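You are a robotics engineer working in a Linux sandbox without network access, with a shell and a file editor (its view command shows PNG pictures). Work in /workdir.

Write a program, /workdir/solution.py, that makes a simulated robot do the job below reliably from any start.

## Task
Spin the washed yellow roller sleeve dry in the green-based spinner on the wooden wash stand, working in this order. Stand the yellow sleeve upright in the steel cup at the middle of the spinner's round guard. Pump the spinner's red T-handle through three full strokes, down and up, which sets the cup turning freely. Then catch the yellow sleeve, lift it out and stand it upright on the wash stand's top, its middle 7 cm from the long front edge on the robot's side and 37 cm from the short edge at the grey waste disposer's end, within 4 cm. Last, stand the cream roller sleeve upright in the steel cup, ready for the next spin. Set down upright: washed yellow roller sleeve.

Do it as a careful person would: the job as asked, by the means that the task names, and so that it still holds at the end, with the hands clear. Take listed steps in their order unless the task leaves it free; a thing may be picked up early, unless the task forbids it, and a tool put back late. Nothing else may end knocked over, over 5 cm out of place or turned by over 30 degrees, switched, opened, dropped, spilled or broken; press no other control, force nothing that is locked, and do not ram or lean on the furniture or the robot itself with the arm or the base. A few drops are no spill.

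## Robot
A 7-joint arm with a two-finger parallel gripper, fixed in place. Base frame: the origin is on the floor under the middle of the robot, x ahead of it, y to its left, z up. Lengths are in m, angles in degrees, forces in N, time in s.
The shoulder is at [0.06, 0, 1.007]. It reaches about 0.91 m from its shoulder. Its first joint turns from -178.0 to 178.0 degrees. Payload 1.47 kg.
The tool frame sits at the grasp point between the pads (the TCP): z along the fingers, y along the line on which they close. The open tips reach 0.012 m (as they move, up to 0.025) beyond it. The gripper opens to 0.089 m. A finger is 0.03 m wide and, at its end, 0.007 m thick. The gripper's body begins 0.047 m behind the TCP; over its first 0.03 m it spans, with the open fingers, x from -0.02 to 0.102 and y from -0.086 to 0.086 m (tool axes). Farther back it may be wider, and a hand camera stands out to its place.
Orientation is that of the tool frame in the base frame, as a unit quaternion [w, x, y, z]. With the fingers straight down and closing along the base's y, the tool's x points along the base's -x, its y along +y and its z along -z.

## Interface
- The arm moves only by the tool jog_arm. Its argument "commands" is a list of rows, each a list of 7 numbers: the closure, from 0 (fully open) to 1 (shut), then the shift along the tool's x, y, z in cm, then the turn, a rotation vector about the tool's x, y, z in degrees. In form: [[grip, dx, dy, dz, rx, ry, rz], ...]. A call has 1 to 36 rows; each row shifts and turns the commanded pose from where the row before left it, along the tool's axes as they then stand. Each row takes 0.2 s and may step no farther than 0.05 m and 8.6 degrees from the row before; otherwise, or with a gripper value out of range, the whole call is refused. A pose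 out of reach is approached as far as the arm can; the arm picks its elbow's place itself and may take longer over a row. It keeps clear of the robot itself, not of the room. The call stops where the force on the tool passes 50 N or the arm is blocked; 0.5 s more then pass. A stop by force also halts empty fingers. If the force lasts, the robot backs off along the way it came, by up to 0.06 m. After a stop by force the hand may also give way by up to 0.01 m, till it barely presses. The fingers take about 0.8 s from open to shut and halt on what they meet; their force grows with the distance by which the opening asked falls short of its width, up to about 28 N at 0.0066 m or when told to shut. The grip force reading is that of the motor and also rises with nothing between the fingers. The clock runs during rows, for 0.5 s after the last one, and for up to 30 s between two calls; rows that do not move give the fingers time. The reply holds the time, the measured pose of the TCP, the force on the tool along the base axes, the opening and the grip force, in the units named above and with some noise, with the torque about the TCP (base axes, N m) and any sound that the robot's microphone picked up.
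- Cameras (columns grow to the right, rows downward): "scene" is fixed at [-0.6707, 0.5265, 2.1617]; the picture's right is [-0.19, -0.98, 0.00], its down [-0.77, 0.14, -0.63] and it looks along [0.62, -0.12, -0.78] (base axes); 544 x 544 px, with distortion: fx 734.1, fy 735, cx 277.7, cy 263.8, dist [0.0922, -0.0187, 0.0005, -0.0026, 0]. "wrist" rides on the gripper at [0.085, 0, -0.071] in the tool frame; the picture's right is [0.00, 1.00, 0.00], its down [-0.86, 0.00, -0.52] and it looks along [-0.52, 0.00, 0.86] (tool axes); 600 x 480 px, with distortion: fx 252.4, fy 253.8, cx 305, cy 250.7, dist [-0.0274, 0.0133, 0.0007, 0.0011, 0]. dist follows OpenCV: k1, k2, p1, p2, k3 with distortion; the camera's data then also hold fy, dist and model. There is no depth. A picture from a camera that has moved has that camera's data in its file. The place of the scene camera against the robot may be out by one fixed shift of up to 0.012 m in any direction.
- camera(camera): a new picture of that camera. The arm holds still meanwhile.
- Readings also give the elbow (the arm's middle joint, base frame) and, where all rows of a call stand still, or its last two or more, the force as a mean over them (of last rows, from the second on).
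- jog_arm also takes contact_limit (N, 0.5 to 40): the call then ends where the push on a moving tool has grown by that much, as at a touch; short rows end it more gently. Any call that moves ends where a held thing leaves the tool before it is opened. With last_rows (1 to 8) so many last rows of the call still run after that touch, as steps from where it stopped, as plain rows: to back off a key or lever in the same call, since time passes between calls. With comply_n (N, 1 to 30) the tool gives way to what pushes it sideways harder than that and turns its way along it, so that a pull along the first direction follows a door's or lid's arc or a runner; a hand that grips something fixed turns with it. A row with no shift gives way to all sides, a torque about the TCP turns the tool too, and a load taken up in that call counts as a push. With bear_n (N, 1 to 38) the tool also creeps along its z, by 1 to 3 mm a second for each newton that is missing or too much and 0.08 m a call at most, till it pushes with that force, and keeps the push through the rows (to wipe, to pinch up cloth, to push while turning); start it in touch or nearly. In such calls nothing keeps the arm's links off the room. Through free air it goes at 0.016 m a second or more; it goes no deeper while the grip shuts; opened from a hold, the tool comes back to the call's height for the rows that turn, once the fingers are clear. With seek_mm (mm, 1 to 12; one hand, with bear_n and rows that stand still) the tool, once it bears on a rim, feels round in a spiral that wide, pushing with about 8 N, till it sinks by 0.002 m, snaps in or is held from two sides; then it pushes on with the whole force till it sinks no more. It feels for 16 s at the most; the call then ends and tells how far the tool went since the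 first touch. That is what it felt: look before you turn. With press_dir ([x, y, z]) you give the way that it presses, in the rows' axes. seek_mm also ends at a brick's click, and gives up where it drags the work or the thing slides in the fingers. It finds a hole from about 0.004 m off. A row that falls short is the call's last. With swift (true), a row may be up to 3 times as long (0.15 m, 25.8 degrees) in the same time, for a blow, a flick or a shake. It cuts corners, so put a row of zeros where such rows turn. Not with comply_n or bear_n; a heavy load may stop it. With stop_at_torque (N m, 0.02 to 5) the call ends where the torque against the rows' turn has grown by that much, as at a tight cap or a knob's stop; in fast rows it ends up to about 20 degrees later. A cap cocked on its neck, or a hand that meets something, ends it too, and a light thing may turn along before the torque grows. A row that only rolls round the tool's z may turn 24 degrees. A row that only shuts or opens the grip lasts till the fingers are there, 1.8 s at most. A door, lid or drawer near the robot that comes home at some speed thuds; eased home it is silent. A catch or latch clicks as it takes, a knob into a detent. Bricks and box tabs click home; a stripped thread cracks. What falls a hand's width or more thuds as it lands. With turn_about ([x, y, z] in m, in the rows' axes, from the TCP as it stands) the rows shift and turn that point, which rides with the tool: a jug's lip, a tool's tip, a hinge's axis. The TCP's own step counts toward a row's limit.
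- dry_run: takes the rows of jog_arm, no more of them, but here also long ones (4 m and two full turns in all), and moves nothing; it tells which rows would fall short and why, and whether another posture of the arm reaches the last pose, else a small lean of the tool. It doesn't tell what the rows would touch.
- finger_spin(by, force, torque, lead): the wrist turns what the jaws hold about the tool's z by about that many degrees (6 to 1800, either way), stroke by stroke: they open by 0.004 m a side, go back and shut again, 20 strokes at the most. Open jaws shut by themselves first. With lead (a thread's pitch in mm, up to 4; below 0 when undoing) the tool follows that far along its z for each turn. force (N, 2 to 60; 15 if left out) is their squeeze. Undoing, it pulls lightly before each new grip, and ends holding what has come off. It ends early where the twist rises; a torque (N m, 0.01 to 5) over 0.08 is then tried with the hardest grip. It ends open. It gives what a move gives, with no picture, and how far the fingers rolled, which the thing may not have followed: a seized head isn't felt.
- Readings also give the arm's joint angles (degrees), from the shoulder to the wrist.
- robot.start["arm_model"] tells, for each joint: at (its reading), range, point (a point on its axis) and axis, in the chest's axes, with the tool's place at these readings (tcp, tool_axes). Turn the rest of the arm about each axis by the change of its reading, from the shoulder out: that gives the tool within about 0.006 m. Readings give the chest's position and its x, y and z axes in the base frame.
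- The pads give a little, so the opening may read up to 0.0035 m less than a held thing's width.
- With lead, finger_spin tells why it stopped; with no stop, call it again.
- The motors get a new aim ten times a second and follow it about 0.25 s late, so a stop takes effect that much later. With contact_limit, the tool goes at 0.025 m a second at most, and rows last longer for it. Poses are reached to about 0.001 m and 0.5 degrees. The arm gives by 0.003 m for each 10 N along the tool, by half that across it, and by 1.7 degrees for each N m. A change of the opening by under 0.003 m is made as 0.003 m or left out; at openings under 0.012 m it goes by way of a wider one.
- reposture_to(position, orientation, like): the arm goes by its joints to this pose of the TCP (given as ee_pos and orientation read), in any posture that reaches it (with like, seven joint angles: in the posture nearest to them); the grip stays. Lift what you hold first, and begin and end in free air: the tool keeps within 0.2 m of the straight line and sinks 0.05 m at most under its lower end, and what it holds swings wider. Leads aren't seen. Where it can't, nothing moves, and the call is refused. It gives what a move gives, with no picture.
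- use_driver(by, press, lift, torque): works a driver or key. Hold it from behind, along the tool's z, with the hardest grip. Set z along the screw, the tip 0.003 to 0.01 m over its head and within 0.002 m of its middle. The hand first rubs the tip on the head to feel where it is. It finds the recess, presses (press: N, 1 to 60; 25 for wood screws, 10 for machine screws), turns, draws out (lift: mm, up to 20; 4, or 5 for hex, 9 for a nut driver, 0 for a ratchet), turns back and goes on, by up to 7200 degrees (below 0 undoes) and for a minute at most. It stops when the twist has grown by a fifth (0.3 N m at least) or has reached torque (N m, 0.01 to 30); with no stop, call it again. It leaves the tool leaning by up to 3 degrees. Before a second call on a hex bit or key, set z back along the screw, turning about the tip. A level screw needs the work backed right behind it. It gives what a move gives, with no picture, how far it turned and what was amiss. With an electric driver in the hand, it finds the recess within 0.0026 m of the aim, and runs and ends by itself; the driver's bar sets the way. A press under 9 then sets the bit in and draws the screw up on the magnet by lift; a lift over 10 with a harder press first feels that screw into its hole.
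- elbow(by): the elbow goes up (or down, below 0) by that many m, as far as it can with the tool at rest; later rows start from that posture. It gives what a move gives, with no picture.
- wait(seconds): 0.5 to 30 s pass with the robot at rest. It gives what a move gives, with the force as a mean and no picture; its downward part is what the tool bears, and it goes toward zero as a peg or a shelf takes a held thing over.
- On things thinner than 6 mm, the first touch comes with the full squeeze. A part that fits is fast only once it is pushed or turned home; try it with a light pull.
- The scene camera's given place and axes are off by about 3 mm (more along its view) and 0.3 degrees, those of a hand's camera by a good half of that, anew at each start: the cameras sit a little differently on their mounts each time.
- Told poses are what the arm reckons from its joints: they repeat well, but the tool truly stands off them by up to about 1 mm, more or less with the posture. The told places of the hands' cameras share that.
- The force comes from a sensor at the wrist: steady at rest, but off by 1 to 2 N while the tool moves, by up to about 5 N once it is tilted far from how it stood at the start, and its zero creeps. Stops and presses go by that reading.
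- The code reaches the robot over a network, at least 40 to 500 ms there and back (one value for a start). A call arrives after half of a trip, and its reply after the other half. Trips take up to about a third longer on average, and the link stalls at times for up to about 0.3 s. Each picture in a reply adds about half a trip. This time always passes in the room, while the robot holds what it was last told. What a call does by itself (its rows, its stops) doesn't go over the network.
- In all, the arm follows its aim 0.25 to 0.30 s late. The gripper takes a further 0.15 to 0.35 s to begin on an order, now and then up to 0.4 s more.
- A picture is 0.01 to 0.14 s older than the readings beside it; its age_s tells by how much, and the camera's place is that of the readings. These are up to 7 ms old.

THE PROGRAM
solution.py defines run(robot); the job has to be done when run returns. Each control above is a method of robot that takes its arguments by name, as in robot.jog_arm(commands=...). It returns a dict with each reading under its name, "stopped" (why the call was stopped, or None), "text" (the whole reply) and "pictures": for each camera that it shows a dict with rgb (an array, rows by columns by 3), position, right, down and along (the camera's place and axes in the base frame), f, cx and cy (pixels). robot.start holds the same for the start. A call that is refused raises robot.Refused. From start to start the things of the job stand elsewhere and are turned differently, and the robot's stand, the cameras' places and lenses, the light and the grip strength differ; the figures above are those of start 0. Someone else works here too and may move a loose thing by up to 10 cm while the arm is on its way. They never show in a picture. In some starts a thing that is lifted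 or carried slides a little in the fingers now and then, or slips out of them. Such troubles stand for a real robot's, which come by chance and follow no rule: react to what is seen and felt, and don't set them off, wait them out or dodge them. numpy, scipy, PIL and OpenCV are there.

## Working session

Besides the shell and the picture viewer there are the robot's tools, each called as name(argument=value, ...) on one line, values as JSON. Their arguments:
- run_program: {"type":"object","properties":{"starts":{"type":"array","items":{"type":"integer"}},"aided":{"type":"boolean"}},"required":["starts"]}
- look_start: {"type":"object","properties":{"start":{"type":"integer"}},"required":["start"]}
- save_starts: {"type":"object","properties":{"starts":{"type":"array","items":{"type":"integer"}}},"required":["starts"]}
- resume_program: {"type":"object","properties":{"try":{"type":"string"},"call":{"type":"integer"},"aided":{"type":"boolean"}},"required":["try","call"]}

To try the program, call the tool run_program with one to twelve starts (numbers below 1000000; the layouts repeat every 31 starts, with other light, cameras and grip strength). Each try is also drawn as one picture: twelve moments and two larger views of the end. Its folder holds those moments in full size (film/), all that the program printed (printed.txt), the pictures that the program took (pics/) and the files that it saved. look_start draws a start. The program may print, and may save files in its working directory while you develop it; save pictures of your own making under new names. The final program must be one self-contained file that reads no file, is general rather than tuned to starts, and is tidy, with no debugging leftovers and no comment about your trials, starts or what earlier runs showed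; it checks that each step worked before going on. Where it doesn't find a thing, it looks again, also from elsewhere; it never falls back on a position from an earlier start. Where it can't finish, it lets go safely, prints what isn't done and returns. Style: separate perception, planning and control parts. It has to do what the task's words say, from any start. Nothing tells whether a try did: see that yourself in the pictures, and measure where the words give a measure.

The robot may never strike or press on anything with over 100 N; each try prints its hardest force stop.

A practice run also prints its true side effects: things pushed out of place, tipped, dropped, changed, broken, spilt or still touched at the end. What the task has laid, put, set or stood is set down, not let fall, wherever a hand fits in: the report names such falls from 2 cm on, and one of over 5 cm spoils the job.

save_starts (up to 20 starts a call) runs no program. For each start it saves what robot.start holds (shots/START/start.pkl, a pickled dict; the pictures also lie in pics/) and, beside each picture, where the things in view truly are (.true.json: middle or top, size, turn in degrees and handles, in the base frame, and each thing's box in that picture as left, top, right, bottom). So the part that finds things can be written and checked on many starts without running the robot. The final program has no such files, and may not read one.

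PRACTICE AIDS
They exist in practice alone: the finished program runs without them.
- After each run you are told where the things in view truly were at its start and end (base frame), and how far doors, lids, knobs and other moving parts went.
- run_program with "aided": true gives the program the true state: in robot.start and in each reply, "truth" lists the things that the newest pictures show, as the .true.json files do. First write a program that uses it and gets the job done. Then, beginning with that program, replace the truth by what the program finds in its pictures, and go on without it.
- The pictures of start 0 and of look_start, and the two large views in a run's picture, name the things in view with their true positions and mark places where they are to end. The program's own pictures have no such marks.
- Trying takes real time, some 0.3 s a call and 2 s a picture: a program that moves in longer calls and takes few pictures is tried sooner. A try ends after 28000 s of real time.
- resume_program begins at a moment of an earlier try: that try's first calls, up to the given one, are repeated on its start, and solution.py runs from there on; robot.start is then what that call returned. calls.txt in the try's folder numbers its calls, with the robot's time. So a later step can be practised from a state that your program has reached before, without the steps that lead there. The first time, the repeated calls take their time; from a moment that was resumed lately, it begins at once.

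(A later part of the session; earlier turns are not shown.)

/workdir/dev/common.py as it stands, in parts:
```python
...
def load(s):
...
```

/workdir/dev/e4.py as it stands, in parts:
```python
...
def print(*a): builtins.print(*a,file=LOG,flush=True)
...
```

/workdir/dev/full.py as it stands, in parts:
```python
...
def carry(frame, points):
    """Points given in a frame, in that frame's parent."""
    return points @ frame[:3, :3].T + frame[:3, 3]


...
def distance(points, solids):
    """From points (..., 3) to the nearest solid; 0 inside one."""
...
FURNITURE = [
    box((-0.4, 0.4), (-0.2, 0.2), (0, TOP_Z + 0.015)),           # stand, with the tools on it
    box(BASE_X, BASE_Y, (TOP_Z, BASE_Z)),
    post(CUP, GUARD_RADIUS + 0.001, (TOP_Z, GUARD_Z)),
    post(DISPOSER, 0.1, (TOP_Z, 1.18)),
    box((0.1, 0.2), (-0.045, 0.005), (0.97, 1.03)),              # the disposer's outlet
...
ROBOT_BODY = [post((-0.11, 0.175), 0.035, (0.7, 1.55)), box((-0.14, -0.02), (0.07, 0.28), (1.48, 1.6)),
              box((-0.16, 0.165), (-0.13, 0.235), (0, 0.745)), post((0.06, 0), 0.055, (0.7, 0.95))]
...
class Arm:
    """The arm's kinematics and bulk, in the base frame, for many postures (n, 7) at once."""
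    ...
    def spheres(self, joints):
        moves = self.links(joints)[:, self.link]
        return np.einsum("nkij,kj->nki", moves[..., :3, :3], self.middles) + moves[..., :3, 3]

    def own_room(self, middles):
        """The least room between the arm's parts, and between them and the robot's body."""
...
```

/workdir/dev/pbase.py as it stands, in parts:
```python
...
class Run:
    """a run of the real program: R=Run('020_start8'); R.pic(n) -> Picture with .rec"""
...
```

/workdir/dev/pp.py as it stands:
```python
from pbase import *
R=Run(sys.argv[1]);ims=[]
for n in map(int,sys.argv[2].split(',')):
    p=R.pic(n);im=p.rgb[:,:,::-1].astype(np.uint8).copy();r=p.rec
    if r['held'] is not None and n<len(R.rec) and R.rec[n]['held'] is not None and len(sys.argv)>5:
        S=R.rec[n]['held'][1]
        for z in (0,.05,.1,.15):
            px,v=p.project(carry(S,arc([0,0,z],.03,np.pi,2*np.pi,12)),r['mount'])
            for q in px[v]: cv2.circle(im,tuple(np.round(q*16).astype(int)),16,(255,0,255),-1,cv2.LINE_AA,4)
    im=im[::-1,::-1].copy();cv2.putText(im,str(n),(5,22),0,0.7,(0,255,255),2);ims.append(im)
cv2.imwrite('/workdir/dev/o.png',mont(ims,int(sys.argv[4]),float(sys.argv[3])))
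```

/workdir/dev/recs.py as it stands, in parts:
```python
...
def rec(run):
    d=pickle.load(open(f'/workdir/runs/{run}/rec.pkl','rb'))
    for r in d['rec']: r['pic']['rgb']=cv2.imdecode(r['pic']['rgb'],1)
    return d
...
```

```bash
cd /workdir/runs; for s in 96 45; do grep -E "follow|stop: row" 022_start$s/log.txt | head -12 | cut -c1-140 | sed 's/  */ /g'; done; cd ../dev; python pp.py 022_start96 8,10,12,13,14,41 0.75 3 ; mv o.png o1.png; python pp.py 022_start45 7,11,13,14,15,35 0.75 3; python -c "
import cv2,numpy as np;cv2.imwrite('o.png',np.vstack([cv2.imread('o1.png'),cv2.imread('o.png')]))"; python - <<'EOF'
from pbase import *
from common import load
R=Run('022_start142');r=R.rec[0];print(np.degrees(r['joints']))
d,*_=load(18);arm=Arm(d);print(np.degrees(arm.limits).T)
m=arm.spheres(r['joints'][None]);print(arm.own_room(m), distance(m[0],ROBOT_BODY)-arm.radii, distance(carry(np.linalg.inv(r['stand']),m[0]),FURNITURE)-arm.radii)
EOF
cat ../runs/022_start142/calls.txt | cut -c1-200
```

```text
 34.6 c19 = follow pic8 ncc 0.81 slide 0.2 tilt -0.1 dfoot -0.8 gap 0.0405 sq 4.9 (0.3s)
 34.6 c20 jog 13 stop: row 6: the held thing left the tool F [-0.6 -0.1 -0.5] z 1.2164 []
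 36.6 c21 = follow pic9 ncc 0.63 slide -0.9 tilt 1.2 dfoot 1.3 gap 0.0405 sq 3.9 (0.3s)
 39.4 c23 = follow pic10 ncc 0.67 slide -1.5 tilt 0.0 dfoot -1.0 gap 0.0399 sq 3.5 (0.3s)
 43.4 c25 = follow pic11 ncc 0.65 slide -1.8 tilt -0.8 dfoot -2.9 gap 0.0399 sq 3.6 (0.3s)
 46.0 c27 = follow pic12 ncc 0.68 slide -1.7 tilt -0.4 dfoot -1.9 gap 0.0399 sq 2.9 (0.3s)
 48.0 c29 = follow pic13 ncc 0.65 slide -1.4 tilt 0.2 dfoot -0.5 gap 0.0399 sq 3.7 (0.3s)
 48.0 c30 jog 4 stop: row 4: the held thing left the tool F [-0.7 -0.5 1.1] z 1.2278 []
 51.4 c32 jog 8 stop: row 3: touch F [-0.2 -0.3 1.3] z 1.2275 []
 53.5 c34 = follow pic14 ncc 0.25 slide -15.5 tilt 1.8 dfoot -5.4 gap 0.0399 sq 3.2 (0.4s)
 56.6 c37 jog 8 stop: row 8: touch F [-0.1 -0.4 0.8] z 1.2287 []
 60.0 c39 = follow pic15 ncc 0.27 slide -14.6 tilt 3.2 dfoot -2.8 gap 0.0396 sq 2.6 (0.4s)
 23.3 c17 = follow pic8 ncc 0.71 slide 0.1 tilt 0.5 dfoot 1.5 gap 0.0404 sq 3.1 (0.4s)
 27.0 c19 = follow pic9 ncc 0.70 slide -0.8 tilt 0.3 dfoot 0.8 gap 0.0404 sq 2.4 (0.3s)
 31.3 c21 = follow pic10 ncc 0.69 slide -0.8 tilt 0.1 dfoot 0.5 gap 0.0404 sq 2.7 (0.3s)
 33.8 c23 = follow pic11 ncc 0.65 slide -6.0 tilt 2.5 dfoot 7.0 gap 0.0400 sq 2.0 (0.3s)
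 35.6 c25 = follow pic12 ncc 0.66 slide -5.7 tilt 3.1 dfoot 8.1 gap 0.0400 sq 2.5 (0.3s)
 38.3 c27 = follow pic13 ncc 0.66 slide -6.0 tilt 2.6 dfoot 7.3 gap 0.0400 sq 2.5 (0.3s)
 40.4 c29 = follow pic14 ncc 0.65 slide -5.9 tilt 2.9 dfoot 7.8 gap 0.0400 sq 2.7 (0.3s)
 43.2 c32 jog 8 stop: row 6: touch F [-0.1 -0.3 0.4] z 1.2245 []
 46.1 c34 = follow pic15 ncc 0.65 slide -5.9 tilt 2.5 dfoot 6.9 gap 0.0400 sq 2.6 (0.3s)
 48.6 c37 jog 8 stop: row 7: touch F [-0.1 -0.2 0.4] z 1.2228 []
 51.6 c39 = follow pic16 ncc 0.64 slide -5.0 tilt 0.6 dfoot 4.8 gap 0.0400 sq 2.4 (0.4s)
 53.6 c41 jog 8 stop: row 6: touch F [0.2 0.1 0.7] z 1.2237 []
[-176.5    7.4  148.    35.2  -12.4  120.5   38.5]
[[-175. -116. -175.   -3. -175.  -95. -175.]
 [ 175.  118.  175.  181.  175.  178.  175.]]
[0.07] [0.008 0.004 0.004 0.007 0.036 0.081 0.127 0.143 0.145 0.163 0.181 0.197 0.195 0.174 0.163 0.162 0.167 0.117 0.07  0.07  0.071 0.088 0.092 0.119 0.147 0.176 0.202 0.192 0.188 0.188 0.223
 0.26  0.266 0.281 0.417 0.375 0.379 0.332 0.307 0.297 0.417] [0.299 0.297 0.302 0.315 0.326 0.342 0.364 0.392 0.394 0.421 0.451 0.483 0.486 0.469 0.45  0.435 0.44  0.49  0.541 0.541 0.518 0.497 0.501 0.483 0.463 0.437 0.409 0.413 0.418 0.413 0.38
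 0.348 0.354 0.331 0.213 0.262 0.24  0.284 0.274 0.308 0.225]
1 5.6 s jog_arm
2 6.1 s camera
3 10.6 s jog_arm
```

View /workdir/dev/o.png

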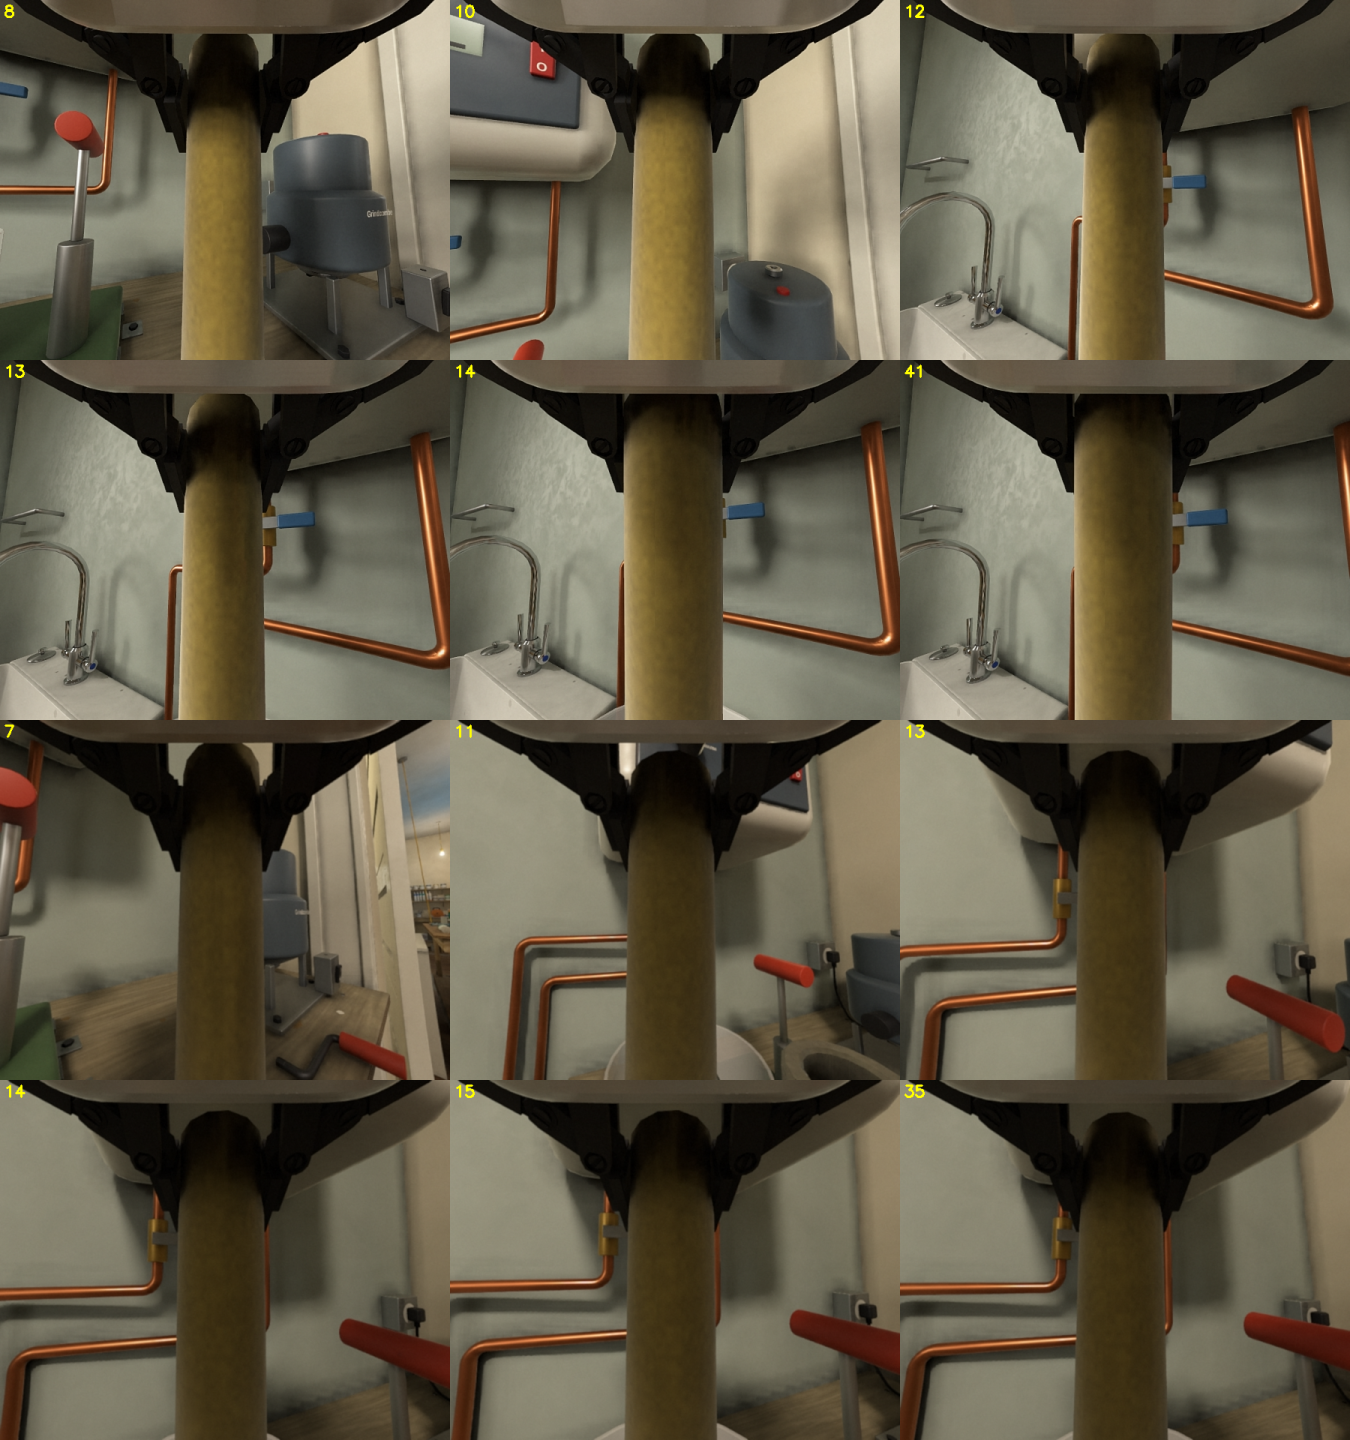

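```bash
cd /workdir; wc -l dev/src/*.py; ls dev; ls | head -50
```

```text
  107 dev/src/a_head.py
   93 dev/src/b1_picture.py
   76 dev/src/b2_fit.py
  229 dev/src/b3_models.py
  459 dev/src/c_plan.py
   76 dev/src/d_control.py
  354 dev/src/e_job.py
 1394 total
aided1.py
aided2.py
an1.py
armviz.py
build.sh
cal_f.py
cal_h.py
cal_h2.py
cal_h3.py
cal_s.py
cal_s2.py
cal_v.py
col.py
common.py
devlog.py
e1.py
e2.py
e3.py
e4.py
exp_base.py
full.py
hand.py
kin.py
lg.sh
m_scene_0.png
m_scene_12.png
m_scene_24.png
m_wrist_0.png
m_wrist_12.png
m_wrist_24.png
mk.sh
mont.py
o.png
o1.png
o1.txt
o2.txt
pbase.py
pics.py
plan0.py
pp.py
recs.py
rect.py
slog.py
src
study.py
t1.py
t2.py
t3.py
tab.py
tcoarse.py
tcol.py
tfind.py
tper.py
tper2.py
tplan.py
tplan2.py
tplan3.py
tplan4.py
tri.py
tsearch.py
ttrack.py
wire.py
z1.py
z2.py
z3.py
z4.py
z5.py
dev
pics
runs
shots
solution.py
start0
```

```bash
cd /workdir/dev; cat src/a_head.py src/c_plan.py
```

```text
"""Spin the yellow roller sleeve dry, stand it on the wash stand and load the cream one.

Lengths are in m and poses are 4 x 4 matrices. Unless a name says otherwise they are in
the wash stand's frame: its origin is on the floor under the middle of the top, x points
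to the waste disposer's end, y to the wall and z up.
"""
from contextlib import suppress
from typing import NamedTuple, Optional

import cv2
import numpy as np
from scipy.ndimage import gaussian_filter1d
from scipy.spatial.transform import Rotation

# ======================================================================================
# Measures of the things, and geometry
# ======================================================================================

TOP_Z = 0.9
TOP_HALF = np.array([0.4, 0.2])
GOAL = np.array([TOP_HALF[0] - 0.37, 0.07 - TOP_HALF[1]])

BASE_X, BASE_Y, BASE_Z = (-0.345, -0.065), (-0.125, 0.085), 0.94
CUP = np.array([-0.25, -0.02])
CUP_FLOOR_Z, CUP_RIM_Z = 0.952, 1.022
GUARD_RADIUS, GUARD_WALL, GUARD_Z = 0.0915, 0.004, 1.0385
HANDLE = np.array([-0.1, -0.02, 1.1295])
HANDLE_RADIUS, HANDLE_HALF, STROKE = 0.0125, 0.0403, 0.08
BARREL_RADIUS = 0.013
DISPOSER = np.array([0.24, -0.02])
SLEEVE_RADIUS = {"yellow": 0.03, "cream": 0.0294}
SLEEVE_BORE, SLEEVE_HEIGHT, SLEEVE_BEVEL = 0.0188, 0.228, 0.002
IN_CUP, AT_GOAL = np.append(CUP, CUP_FLOOR_Z), np.append(GOAL, TOP_Z)

OPEN_GAP, FINGER_REACH, FINGER_THICKNESS = 0.089, 0.025, 0.007


class Unfinished(Exception):
    """A step of the job cannot be done."""


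class Setback(Unfinished):
    """An attempt has failed, but another one may work."""


class NoWay(Setback):
    """No clear way for the arm was found."""


class Lost(Setback):
    """The sleeve is no longer in the fingers."""


def in_cup(foot):
    return foot[2] > BASE_Z


def pose(axes, place):
    """Poses from axes (..., 3, 3) and places (..., 3)."""
    shape = np.broadcast_shapes(np.shape(axes)[:-2], np.shape(place)[:-1])
    result = np.zeros(shape + (4, 4))
    result[..., :3, :3], result[..., :3, 3], result[..., 3, 3] = axes, place, 1
    return result


def turn(vector):
    """Rotation matrices from rotation vectors (..., 3)."""
    vector = np.asarray(vector, float)
    return Rotation.from_rotvec(vector.reshape(-1, 3)).as_matrix().reshape(vector.shape + (3,))


def turn_between(a, b):
    """Rotation vectors, in the axes of poses a, that turn a into b."""
    relative = np.swapaxes(a[..., :3, :3], -1, -2) @ b[..., :3, :3]
    return Rotation.from_matrix(relative.reshape(-1, 3, 3)).as_rotvec().reshape(relative.shape[:-1])


def blend(a, b, share):
    """The poses a share of the straight way from a to b."""
    share = np.asarray(share, float)[..., None]
    return pose(a[..., :3, :3] @ turn(turn_between(a, b) * share),
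                a[..., :3, 3] + (b[..., :3, 3] - a[..., :3, 3]) * share)


def shifted(poses, by):
    return pose(poses[..., :3, :3], poses[..., :3, 3] + by)


def carry(frame, points):
    """Points given in a frame, in that frame's parent."""
    return points @ frame[:3, :3].T + frame[:3, 3]


def vectors(x, y, z):
    return np.stack(np.broadcast_arrays(x, y, z), -1).astype(float)


def arc(middle, radius, first=0.0, last=2 * np.pi, pieces=24):
    """Points (..., pieces + 1, 3) on level circles about middles (..., 3)."""
    angles = np.linspace(first, last, pieces + 1, axis=-1)
    return np.asarray(middle)[..., None, :] + vectors(radius * np.cos(angles), radius * np.sin(angles), 0)


def floor_frame(x, y, yaw):
    return pose(turn([0, 0, yaw]), [x, y, 0])


# ======================================================================================
# Planning
# ======================================================================================

def box(x, y, z):
    """An upright solid: middle (3), half sizes (3) and the radius of its upright edges."""
    return [np.mean(x), np.mean(y), np.mean(z), np.ptp(x) / 2, np.ptp(y) / 2, np.ptp(z) / 2, 0]


def post(middle, radius, z):
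    return [middle[0], middle[1], np.mean(z), 0, 0, np.ptp(z) / 2, radius]


def distance(points, solids):
    """From points (..., 3) to the nearest solid; 0 inside one."""
    x, y, z = np.moveaxis(points.astype(np.float32), -1, 0).copy()
    least = np.full(x.shape, 9, np.float32)
    for cx, cy, cz, hx, hy, hz, round_off in np.asarray(solids, np.float32):
        dx, dy = np.maximum(np.abs(x - cx) - hx, 0), np.maximum(np.abs(y - cy) - hy, 0)
        flat = np.maximum(np.sqrt(dx * dx + dy * dy) - round_off, 0)
        tall = np.maximum(np.abs(z - cz) - hz, 0)
        np.minimum(least, flat * flat + tall * tall, out=least)
    return np.sqrt(least)


def sleeve_solid(foot):
    return post(foot, 0.03, (foot[2], foot[2] + SLEEVE_HEIGHT))


HANDLE_SOLID = box(HANDLE[0] + np.array([-1, 1]) * HANDLE_RADIUS,
                   HANDLE[1] + np.array([-1, 1]) * HANDLE_HALF,
                   HANDLE[2] + np.array([-1, 1]) * HANDLE_RADIUS)
PLUNGER = [HANDLE_SOLID, post(HANDLE, BARREL_RADIUS, (TOP_Z, HANDLE[2]))]
FURNITURE = [
    box((-0.4, 0.4), (-0.2, 0.2), (0, TOP_Z + 0.015)),           # stand, with the tools on it
    box(BASE_X, BASE_Y, (TOP_Z, BASE_Z)),
    post(CUP, GUARD_RADIUS + 0.001, (TOP_Z, GUARD_Z)),
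    post(DISPOSER, 0.1, (TOP_Z, 1.18)),
    box((0.1, 0.2), (-0.045, 0.005), (0.97, 1.03)),              # the disposer's outlet
    box((-0.355, -0.045), (-0.058, 0.22), (1.337, 1.8)),         # water heater
    box((-0.28, -0.24), (-0.08, 0), (1.385, 1.425)),             # its knob
    box((-0.105, -0.075), (-0.068, 0), (1.395, 1.435)),          # its switch
    box((-2, 2), (0.15, 1), (0, 3)),                             # wall and pipes
    box((0.4, 2), (-0.2, 1), (0, 3)),                            # side wall, behind the doorway
    box((0.4, 2), (-2, -1.07), (0, 3)),                          # and before it
    box((0.58, 2), (-0.28, 0), (0, 3)),                          # open door
    box((-1.2, -0.46), (-0.45, 0.2), (0, 0.92)),                 # sink
    box((-0.9, -0.55), (-0.1, 0.2), (0, 1.3)),                   # tap
]

# The room that sleeves may take up as long as their places are not known.
UNSEEN = box((-0.42, 0.2), (-0.22, 0.1), (TOP_Z, 1.14))

# The robot's own stand, mast and head, in its base frame.
ROBOT_BODY = [post((-0.11, 0.175), 0.035, (0.7, 1.55)), box((-0.14, -0.02), (0.07, 0.28), (1.48, 1.6)),
              box((-0.16, 0.165), (-0.13, 0.235), (0, 0.745)), post((0.06, 0), 0.055, (0.7, 0.95))]

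# The arm's links with all joints at zero, from the shoulder: joint, two ends and radius.
LINKS = [(0, (0, -0.075, 0), (0, 0.075, 0), 0.053),
         (1, (0, 0.07, 0.03), (0, 0, 0.17), 0.052),
         (2, (0, 0, 0.17), (0.04, -0.06, 0.28), 0.05),
         (2, (0.0525, -0.07, 0.293), (0.0525, 0.075, 0.293), 0.052),
         (3, (0.0525, 0.075, 0.293), (-0.025, 0.06, 0.36), 0.047),
         (3, (-0.025, 0.06, 0.36), (-0.025, 0, 0.43), 0.047),
         (4, (-0.025, 0, 0.43), (-0.025, -0.055, 0.58), 0.043),
         (4, (-0.025, -0.055, 0.6355), (-0.025, 0.025, 0.6355), 0.045),
         (5, (-0.025, 0, 0.6355), (-0.101, 0, 0.6355), 0.047),
         (5, (-0.101, 0, 0.6355), (-0.101, 0, 0.68), 0.041)]
HAND_HULL = np.array([(0, -0.045, -0.005, 0.025), (0, 0.045, -0.005, 0.025), (0, -0.05, -0.06, 0.038),
                      (0, 0.05, -0.06, 0.038), (-0.005, 0, -0.11, 0.055), (0, 0, -0.16, 0.043),
                      (0.085, 0, -0.085, 0.025)])


def hand_spheres(gap):
    """The hand as spheres (x, y, z, radius) in the tool frame."""
    spheres = [(0, 0, -0.15, 0.042), (0, 0, -0.185, 0.042), (0, 0, -0.22, 0.042),
               (-0.04, 0, -0.095, 0.02), (-0.04, 0, -0.115, 0.02),
               (0.088, 0, -0.083, 0.021), (0.065, 0, -0.102, 0.01), (0.048, 0, -0.115, 0.01)]
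    tip = 0.025 - 0.013 * (gap / OPEN_GAP) ** 2 - 0.006
    for side in (-1, 1):
        y = side * gap / 2
        spheres += [(x, y + side * 0.004, z, 0.008) for x in (-0.009, 0.009) for z in (tip, tip - 0.022)]
        spheres += [(0, y + side * 0.014, -0.04, 0.018), (0, y + side * 0.02, -0.06, 0.02),
                    (0, side * 0.055, -0.085, 0.015), (0, side * 0.015, -0.125, 0.037)]
        spheres += [(0, side * y, -0.069, 0.023) for y in (0.012, 0.035)]
        spheres += [(0, side * y, -0.095, 0.03) for y in (0.01, 0.028)]
    return np.array(spheres)


def sleeve_spheres(sleeve):
    """A sleeve with this pose (origin at its foot, z along it) as spheres."""
    around = np.arange(8) * np.pi / 4
    ends = [vectors(0.026 * np.cos(around), 0.026 * np.sin(around), z) for z in (0.004, SLEEVE_HEIGHT - 0.004)]
    core = vectors(0, 0, np.linspace(0.03, SLEEVE_HEIGHT - 0.03, 7))
    return np.column_stack([carry(sleeve, np.concatenate(ends + [core])), [0.004] * 16 + [0.03] * 7])


OPEN_HAND = hand_spheres(OPEN_GAP)


def tool_room(starts, ends, spheres, solids):
    """The least room that spheres which ride on the tool have on straight moves."""
    far = np.linalg.norm(ends[:, :3, 3] - starts[:, :3, 3], axis=1).max()
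    wide = np.linalg.norm(turn_between(starts, ends), axis=1).max()
    shares = np.linspace(0, 1, int(np.ceil(max(far / 0.02, wide / 0.15))) + 1)
    poses = blend(starts[:, None], ends[:, None], shares)
    middles = spheres[:, :3] @ np.swapaxes(poses[..., :3, :3], -1, -2) + poses[..., None, :3, 3]
    return (distance(middles, solids) - spheres[:, 3]).min((1, 2))


class Arm:
    """The arm's kinematics and bulk, in the base frame, for many postures (n, 7) at once."""

    def __init__(self, start):
        model = start["arm_model"]
        chest = pose(np.array(start["chest axes"]).T, start["chest position"])
        self.at, self.limits = np.radians(model["at"]), np.radians(model["range"])
        self.points = carry(chest, np.array(model["point"]))
        axes = np.array(model["axis"]) @ chest[:3, :3].T
        self.axes = axes / np.linalg.norm(axes, axis=1, keepdims=True)
        self.cross = np.cross(np.eye(3), self.axes[:, None])
        tool_axes = Rotation.from_matrix(np.array(model["tool_axes"]).T).as_matrix()
        self.tool = chest @ pose(tool_axes, model["tcp"])

        upright = np.linalg.inv(self.links(np.zeros((1, 7)))[0])
        spheres = [(link, *carry(upright[link], self.points[0] + middle), radius)
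                   for link, a, b, radius in LINKS
                   for middle in np.linspace(a, b, int(np.linalg.norm(np.subtract(a, b)) / 0.055) + 2)]
        spheres += [(6, *carry(self.tool, sphere[:3]), sphere[3]) for sphere in HAND_HULL]
        spheres = np.array(spheres)
        self.link, self.middles, self.radii = spheres[:, 0].astype(int), spheres[:, 1:4], spheres[:, 4]
        self.pairs = np.nonzero(self.link[None] - np.maximum(self.link[:, None], 1) >= 3)

    def links(self, joints):
        """How each link has moved from where it stood at the model's readings."""
        change = (joints - self.at)[..., None, None]
        axes = np.eye(3) + np.sin(change) * self.cross + (1 - np.cos(change)) * (self.cross @ self.cross)
        moves = pose(axes, self.points - np.einsum("nkij,kj->nki", axes, self.points))
        for k in range(1, 7):
            moves[:, k] = moves[:, k - 1] @ moves[:, k]
        return moves

    def track(self, joints, goals):
        """The smallest joint step that takes the tool to nearby goals, as jogging does."""
        for _ in range(2):
            moves = self.links(joints)
            tool = moves[:, 6] @ self.tool
            axes = np.einsum("nkij,kj->nki", moves[..., :3, :3], self.axes)
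            points = np.einsum("nkij,kj->nki", moves[..., :3, :3], self.points) + moves[..., :3, 3]
            effect = np.concatenate([np.cross(axes, tool[:, None, :3, 3] - points), axes], 2)
            twist = np.cross(tool[:, :3, :3], goals[:, :3, :3], axis=1).sum(2) / 2
            error = np.concatenate([goals[:, :3, 3] - tool[:, :3, 3], twist], 1)
            gram = np.swapaxes(effect, 1, 2) @ effect + 2e-5 * np.eye(6)
            joints = joints + (effect @ np.linalg.solve(gram, error[..., None]))[..., 0]
        return joints, np.linalg.norm(error[:, :3], axis=1)

    def spheres(self, joints):
        moves = self.links(joints)[:, self.link]
        return np.einsum("nkij,kj->nki", moves[..., :3, :3], self.middles) + moves[..., :3, 3]

    def own_room(self, middles):
        """The least room between the arm's parts, and between them and the robot's body."""
        a, b = self.pairs
        middles = middles.astype(np.float32)
        square = (middles ** 2).sum(2)
        apart = square[:, a] + square[:, b] - 2 * (middles @ np.swapaxes(middles, 1, 2))[:, a, b]
        moving = self.link >= 2
        return np.minimum((np.sqrt(np.abs(apart)) - self.radii[a] - self.radii[b]).min(1),
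                          (distance(middles[:, moving], ROBOT_BODY) - self.radii[moving]).min(1))


class Stage(NamedTuple):
    """A free move of the tool, and after it one of the routes (n, k, 4, 4)."""
    routes: np.ndarray
    merits: np.ndarray
    solids: list
    held: Optional[np.ndarray] = None      # the pose of a carried sleeve in the tool frame


class Branches:
    """States of the arm that a search has reached, with the poses that lead there."""

    def __init__(self):
        self.joints, self.poses = np.zeros((0, 7)), np.zeros((0, 4, 4))
        self.grades, self.costs, self.ways = np.zeros(0), np.zeros(0), []

    def add(self, joints, poses, grades, costs, ways):
        self.joints, self.poses = np.concatenate([self.joints, joints]), np.concatenate([self.poses, poses])
        self.grades, self.costs = np.append(self.grades, grades), np.append(self.costs, costs)
        self.ways += ways

    def promise(self):
        """Scores that favour states with good grades, short ways and few others like them."""
        cells = np.round(np.column_stack([self.poses[:, :3, 3] / 0.12, self.joints[:, 2::2] / 0.7]))
        _, cell, crowd = np.unique(cells, axis=0, return_inverse=True, return_counts=True)
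        return 5 * self.grades - 0.1 * self.costs - np.log(crowd[cell.ravel()])


class Planner:
    """Finds straight tool moves that the arm can follow with room to spare.

    Moves are graded: 1 means all the room that is wished for, 0 a touch or a joint's limit.
    """
    ARM_ROOM, OWN_ROOM, JOINT_ROOM = 0.04, 0.025, np.radians(14)
    EMPTY_ROOM, CARRY_ROOM = 0.035, 0.025
    GOOD, USABLE, BATCH, ROUNDS = 0.85, 0.35, 200, 30

    def __init__(self, arm, stand, random):
        self.arm, self.stand, self.random = arm, stand, random

    def widened(self, solids, joints, by):
        """The solids, each grown by as much as leaves the arm in this posture its room."""
        middles = carry(np.linalg.inv(self.stand), self.arm.spheres(joints[None])[0])
        spare = [(distance(middles, [solid]) - self.arm.radii).min() - self.ARM_ROOM for solid in solids]
        return list(solids + np.outer(np.clip(0.7 * np.array(spare), 0, by), [0, 0, 0, 0, 0, 1, 1]))

    def follow(self, joints, starts, ends, solids):
        """The postures at the end of straight moves, and the grades of these moves for the arm."""
        arm, joints = self.arm, joints.copy()
        grades = np.ones(len(joints))
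        to_stand, links = np.linalg.inv(self.stand), arm.link < 6
        far = np.linalg.norm(ends[:, :3, 3] - starts[:, :3, 3], axis=1)
        wide = np.linalg.norm(turn_between(starts, ends), axis=1)
        counts = np.ceil(np.maximum(np.maximum(far / 0.03, wide / 0.13), 1))
        for step in range(1, int(counts.max()) + 1):
            live = np.nonzero((grades > 0.2) & (counts >= step))[0]
            if not len(live):
                break
            goals = self.stand @ blend(starts[live], ends[live], step / counts[live])
            moved, miss = arm.track(joints[live], goals)
            middles = arm.spheres(moved)
            room = distance(carry(to_stand, middles[:, links]), solids) - arm.radii[links]
            to_limit = np.minimum(moved - arm.limits[:, 0], arm.limits[:, 1] - moved)
            pace = np.abs(moved - joints[live]).max(1)
            grades[live] = np.min([grades[live], room.min(1) / self.ARM_ROOM,
                                   arm.own_room(middles) / self.OWN_ROOM, to_limit.min(1) / self.JOINT_ROOM,
                                   (0.55 - pace) / 0.25, 2 - miss / 0.01], 0)
            joints[live] = moved
        return joints, grades

    def follow_routes(self, joints, routes, solids):
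        """As follow, for routes (n, k, 4, 4) that the tool stands at the beginning of."""
        joints, grades = joints.copy(), np.ones(len(routes))
        for leg in range(routes.shape[1] - 1):
            live = np.nonzero(grades > 0.2)[0]
            if len(live):
                joints[live], got = self.follow(joints[live], routes[live, leg], routes[live, leg + 1], solids)
                grades[live] = np.minimum(grades[live], got)
        return joints, grades

    def travel(self, joints, starts, ends, stage):
        """As follow, for free moves, where the hand and its load need room too."""
        spheres, wished = OPEN_HAND, self.EMPTY_ROOM
        if stage.held is not None:
            spheres, wished = loaded_hand(stage.held), self.CARRY_ROOM
        joints, grades = self.follow(joints, starts, ends, stage.solids)
        live = np.nonzero(grades > 0.2)[0]
        if len(live):
            starts, ends = starts[live], ends[live]
            wished = np.clip(tool_room(starts, starts, spheres, stage.solids), 0.01, wished)
            grades[live] = np.minimum(grades[live], tool_room(starts, ends, spheres, stage.solids) / wished)
        return joints, grades

    def draw(self, scores):
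        weights = np.exp(scores - scores.max())
        return self.random.choice(len(scores), self.BATCH, p=weights / weights.sum())

    def try_routes(self, stage, tree, next_tree):
        nodes, picks = self.draw(tree.promise()), self.draw(6 * stage.merits)
        routes = stage.routes[picks]
        arrived, grades = self.travel(tree.joints[nodes], tree.poses[nodes], routes[:, 0], stage)
        costs = (tree.costs[nodes] + np.linalg.norm(arrived - tree.joints[nodes], axis=1)
                 + 8 * np.linalg.norm(np.diff(routes[:, :, :3, 3], axis=1), axis=2).sum(1))
        live = grades > self.USABLE
        arrived[live], got = self.follow_routes(arrived[live], routes[live], stage.solids)
        grades[live] = np.minimum(grades[live], got)
        keep = np.nonzero(grades > self.USABLE)[0]
        shortfall = stage.merits.max() - stage.merits[picks]
        grades = np.min([grades, tree.grades[nodes], 1 - 1.5 * shortfall], 0)
        next_tree.add(arrived[keep], routes[keep, -1], grades[keep], (costs + 10 * shortfall)[keep],
                      [tree.ways[nodes[k]] + [routes[k]] for k in keep])

    def grow(self, stage, tree):
        """Adds random moves, which lead round things and also shift the arm's posture."""
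        random, count = self.random, self.BATCH
        nodes = self.draw(tree.promise())
        vias = blend(tree.poses[nodes], stage.routes[self.draw(6 * stage.merits), 0], random.uniform(0, 1, count))
        if stage.held is None:
            vias[:, :3, :3] = vias[:, :3, :3] @ turn(random.normal(0, [0.45, 0.45, 1.0], (count, 3)))
            vias[:, :3, 3] += random.normal(0, 0.1, (count, 3))
            vias[:, 2, 3] = np.maximum(vias[:, 2, 3], 1.1)
        else:
            vias[:, :3, :3] = turn(vectors(0, 0, random.normal(0, 0.35, count))) @ vias[:, :3, :3]
            vias[:, :3, 3] += random.normal(0, 0.05, (count, 3))
            level = random.random(count) < 0.5
            vias[level, 2, 3] = tree.poses[nodes[level], 2, 3]
        arrived, grades = self.travel(tree.joints[nodes], tree.poses[nodes], vias, stage)
        spheres = OPEN_HAND if stage.held is None else loaded_hand(stage.held)
        grades = np.min([grades, tree.grades[nodes], tool_room(vias, vias, spheres, stage.solids) / 0.025], 0)
        keep = np.nonzero(grades > self.USABLE)[0]
        costs = tree.costs[nodes] + 1 + np.linalg.norm(arrived - tree.joints[nodes], axis=1)
        tree.add(arrived[keep], vias[keep], grades[keep], costs[keep],
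                 [tree.ways[nodes[k]] + [vias[k]] for k in keep])

    def plan(self, joints, tool, stages):
        """For each stage the poses of its free move and the chosen route."""
        trees = [Branches() for _ in range(len(stages) + 1)]
        trees[0].add(joints[None], tool[None], 1, 0, [[]])
        done = trees[-1]
        for round_ in range(self.ROUNDS):
            for stage, tree, next_tree in zip(stages, trees, trees[1:]):
                if tree.ways:
                    self.try_routes(stage, tree, next_tree)
                    self.grow(stage, tree)
            if done.ways and round_ > 0 and done.grades.max() > self.GOOD - 0.015 * round_:
                break
        if not done.ways:
            raise NoWay("the arm has no clear way")
        best = np.argmax(done.grades - 0.015 * done.costs)
        self.info = (round_, done.grades[best], done.costs[best])
        chosen, way = [], []
        for item in done.ways[best]:
            if item.ndim == 2:
                way.append(item)
            else:
                chosen.append((way, item))
                way = []
        return chosen


def side_axes(pitch, yaw, camera_side=-1):
    """Tool axes that point at the wall, down by pitch and turned by yaw; camera below or above."""
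    pitch, yaw = np.broadcast_arrays(np.radians(pitch), np.radians(yaw))
    ahead, up = vectors(-np.sin(yaw), np.cos(yaw), 0), np.array([0, 0, 1])
    z = ahead * np.cos(pitch)[..., None] - up * np.sin(pitch)[..., None]
    x = (ahead * np.sin(pitch)[..., None] + up * np.cos(pitch)[..., None]) * np.asarray(camera_side)[..., None]
    return np.stack([x, np.cross(z, x), z], -1)


GRIP_PITCH, GRIP_GAP = 25, 0.039
# The pose of a freshly gripped sleeve in the tool frame.
GRIP = np.linalg.inv(pose(side_axes(GRIP_PITCH, 0), [0, -0.006, 0.195]))
HOVER = 0.01
OVER_CUP_Z, OVER_GUARD_Z, OVER_SLEEVE_Z = CUP_RIM_Z + 0.016, GUARD_Z + 0.024, TOP_Z + SLEEVE_HEIGHT + 0.026


def loaded_hand(held):
    return np.concatenate([hand_spheres(GRIP_GAP), sleeve_spheres(held)])


def holding(foot, yaw):
    """The tool's poses that stand a held sleeve upright with its foot there."""
    return pose(turn(vectors(0, 0, np.radians(yaw))), foot) @ np.linalg.inv(GRIP)


def backed_off(poses, back, up):
    ahead = poses[..., :3, 2] * [1, 1, 0]
    ahead = ahead / np.linalg.norm(ahead, axis=-1, keepdims=True)
    return shifted(poses, vectors(0, 0, up) - ahead * np.asarray(back)[..., None])


def best_routes(poses, merits):
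    keep = merits > merits.max() - 0.35
    return np.stack(poses, 1)[keep], merits[keep]


def table_routes(random, foot, solids, leeway):
    """Routes that take a sleeve off the top (before it, at it, lifted) and their merits.

    With leeway, the sleeve may stand that far from the foot where this gives more room.
    """
    count = 800
    yaw, astray = random.uniform(-85, 85, count), leeway * random.choice([0, 0, 0.5, 1], count)
    bearing = random.uniform(0, 2 * np.pi, count)
    at = holding(foot + vectors(astray * np.cos(bearing), astray * np.sin(bearing), 0), yaw)
    before = backed_off(at, random.uniform(0.07, 0.11, count), random.uniform(0.01, 0.09, count))
    lift = random.choice([TOP_Z + 0.06, OVER_GUARD_Z, OVER_SLEEVE_Z], count, p=[0.2, 0.4, 0.4]) - TOP_Z
    lifted = shifted(at, vectors(0, 0, lift))
    room = np.min([tool_room(before, at, OPEN_HAND, solids),
                   tool_room(at, lifted, hand_spheres(GRIP_GAP), solids),
                   tool_room(lifted, lifted, loaded_hand(GRIP), solids)], 0)
    return best_routes([before, at, lifted], np.minimum(room / 0.03, 1) - 0.05 * (yaw / 85) ** 2 - 8 * astray)


def cup_routes(random, solids):
    """Routes that take a sleeve from the cup (before it, at it, above, beside, outside, lifted)."""
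    count = 2500
    yaw = random.uniform(-60, 60, count)
    at = holding([*CUP, CUP_FLOOR_Z], yaw)
    before = backed_off(at, random.uniform(0.07, 0.12, count), random.uniform(0.02, 0.08, count))
    above = shifted(at, [0, 0, OVER_CUP_Z - CUP_FLOOR_Z])
    beside = backed_off(above, random.uniform(0.02, 0.035, count), OVER_GUARD_Z - OVER_CUP_Z)
    bearing, reach = random.uniform(-1.5, 1.5, count), random.uniform(0.05, 0.16, count)
    outer = shifted(beside, vectors(reach * np.sin(bearing), -reach * np.cos(bearing), 0))
    lifted = shifted(outer, vectors(0, 0, random.choice([0, OVER_SLEEVE_Z - OVER_GUARD_Z], count, p=[0.25, 0.75])))
    hand = hand_spheres(GRIP_GAP)
    room = np.min([tool_room(before, at, OPEN_HAND, solids), tool_room(at, above, hand, solids),
                   tool_room(above, beside, hand, solids),
                   tool_room(beside, outer, loaded_hand(GRIP), solids),
                   tool_room(outer, lifted, loaded_hand(GRIP), solids)], 0)
    merits = np.minimum(room / 0.024, 1) - 0.05 * (yaw / 60) ** 2
    return best_routes([before, at, above, beside, outer, lifted], merits)


def sleeve_routes(random, foot, solids, leeway=0.0):
    return cup_routes(random, solids) if in_cup(foot) else table_routes(random, foot, solids, leeway)


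def pump_routes(random, solids):
    """Routes that push the handle with the level edge of the shut fingertips, and their merits.

    The poses are: before it, over it, pushed down, over it and before it.
    """
    count = 3000
    pitch, yaw = random.uniform(35, 75, count), random.uniform(-45, 50, count)
    side, along = random.choice([-1, 1], count), random.uniform(-0.025, 0.015, count)
    axes = side_axes(pitch, yaw) @ turn(vectors(0, 0, side * np.pi / 2))
    lowest_edge = (axes @ vectors(0, -side * FINGER_THICKNESS, FINGER_REACH)[..., None])[..., 0]
    over = pose(axes, HANDLE + vectors(0, along, HANDLE_RADIUS + HOVER) - lowest_edge)
    before, down = shifted(over, -0.05 * axes[:, :, 2]), shifted(over, [0, 0, -HOVER - STROKE])
    room = np.min([tool_room(before, before, OPEN_HAND, solids + PLUNGER),
                   tool_room(before, over, hand_spheres(0), solids),
                   tool_room(over, down, hand_spheres(0), solids)], 0)
    merits = (np.minimum(room / 0.025, 1) - 0.15 * (yaw / 50) ** 2 - 0.05 * ((along + 0.005) / 0.02) ** 2
              - 0.1 * ((75 - pitch) / 40) ** 2)
    return best_routes([before, over, down, over, before], merits)


def rising_routes(random, tool):
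    """Poses close to the tool's that are clear of wherever a sleeve may stand, and their merits."""
    shifts = random.uniform([-0.04, -0.12, 0.02], [0.04, 0, 0.2], (400, 3))
    poses = shifted(tool, shifts)
    room = tool_room(poses, poses, OPEN_HAND, FURNITURE + [UNSEEN])
    return best_routes([poses], np.minimum(room / 0.025, 1) - np.linalg.norm(shifts * [3, 1, 0.5], axis=1))


WORK_AREA = np.array([(x, -0.17, z) for x in (-0.38, 0.1) for z in (TOP_Z, 1.13)]
                     + [(-0.34, 0.07, GUARD_Z), (-0.1, 0.03, 1.14), (*CUP, CUP_FLOOR_Z + SLEEVE_HEIGHT)])
SPINNER = np.array([(x, y, z) for x in (-0.345, -0.09) for y in (-0.11, 0.07) for z in (BASE_Z, 1.1)] + [HANDLE])


def view_routes(random, camera, targets, solids, reach, elevation, azimuth):
    """Tool poses from which the hand's camera shows all the targets, and their merits."""
    count = 4000
    pitch, yaw = random.uniform(*elevation, count), random.uniform(*azimuth, count)
    gaze = side_axes(pitch, yaw)
    roll = random.choice([0, np.pi], count) + random.normal(0, 0.6, count)
    axes = gaze @ turn(vectors(0, 0, roll)) @ turn(random.normal([0, 0.17, 0], [0.15, 0.15, 0], (count, 3)))
    middle = (targets.min(0) + targets.max(0)) / 2
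    eyes = middle - gaze[:, :, 2] * random.uniform(*reach, (count, 1))
    poses = pose(axes, eyes - axes @ camera[:3, 3])
    seen = (targets - eyes[:, None]) @ (axes @ camera[:3, :3])
    right, down = seen[..., 0] / seen[..., 2], seen[..., 1] / seen[..., 2]
    poses = poses[((seen[..., 2] > 0) & (np.abs(right) < 1.05) & (down > -0.9) & (down < 0.15)).all(1)]
    if not len(poses):
        raise NoWay("the hand's camera has no place to look from")
    return best_routes([poses], np.minimum(tool_room(poses, poses, OPEN_HAND, solids) / 0.04, 1))
```

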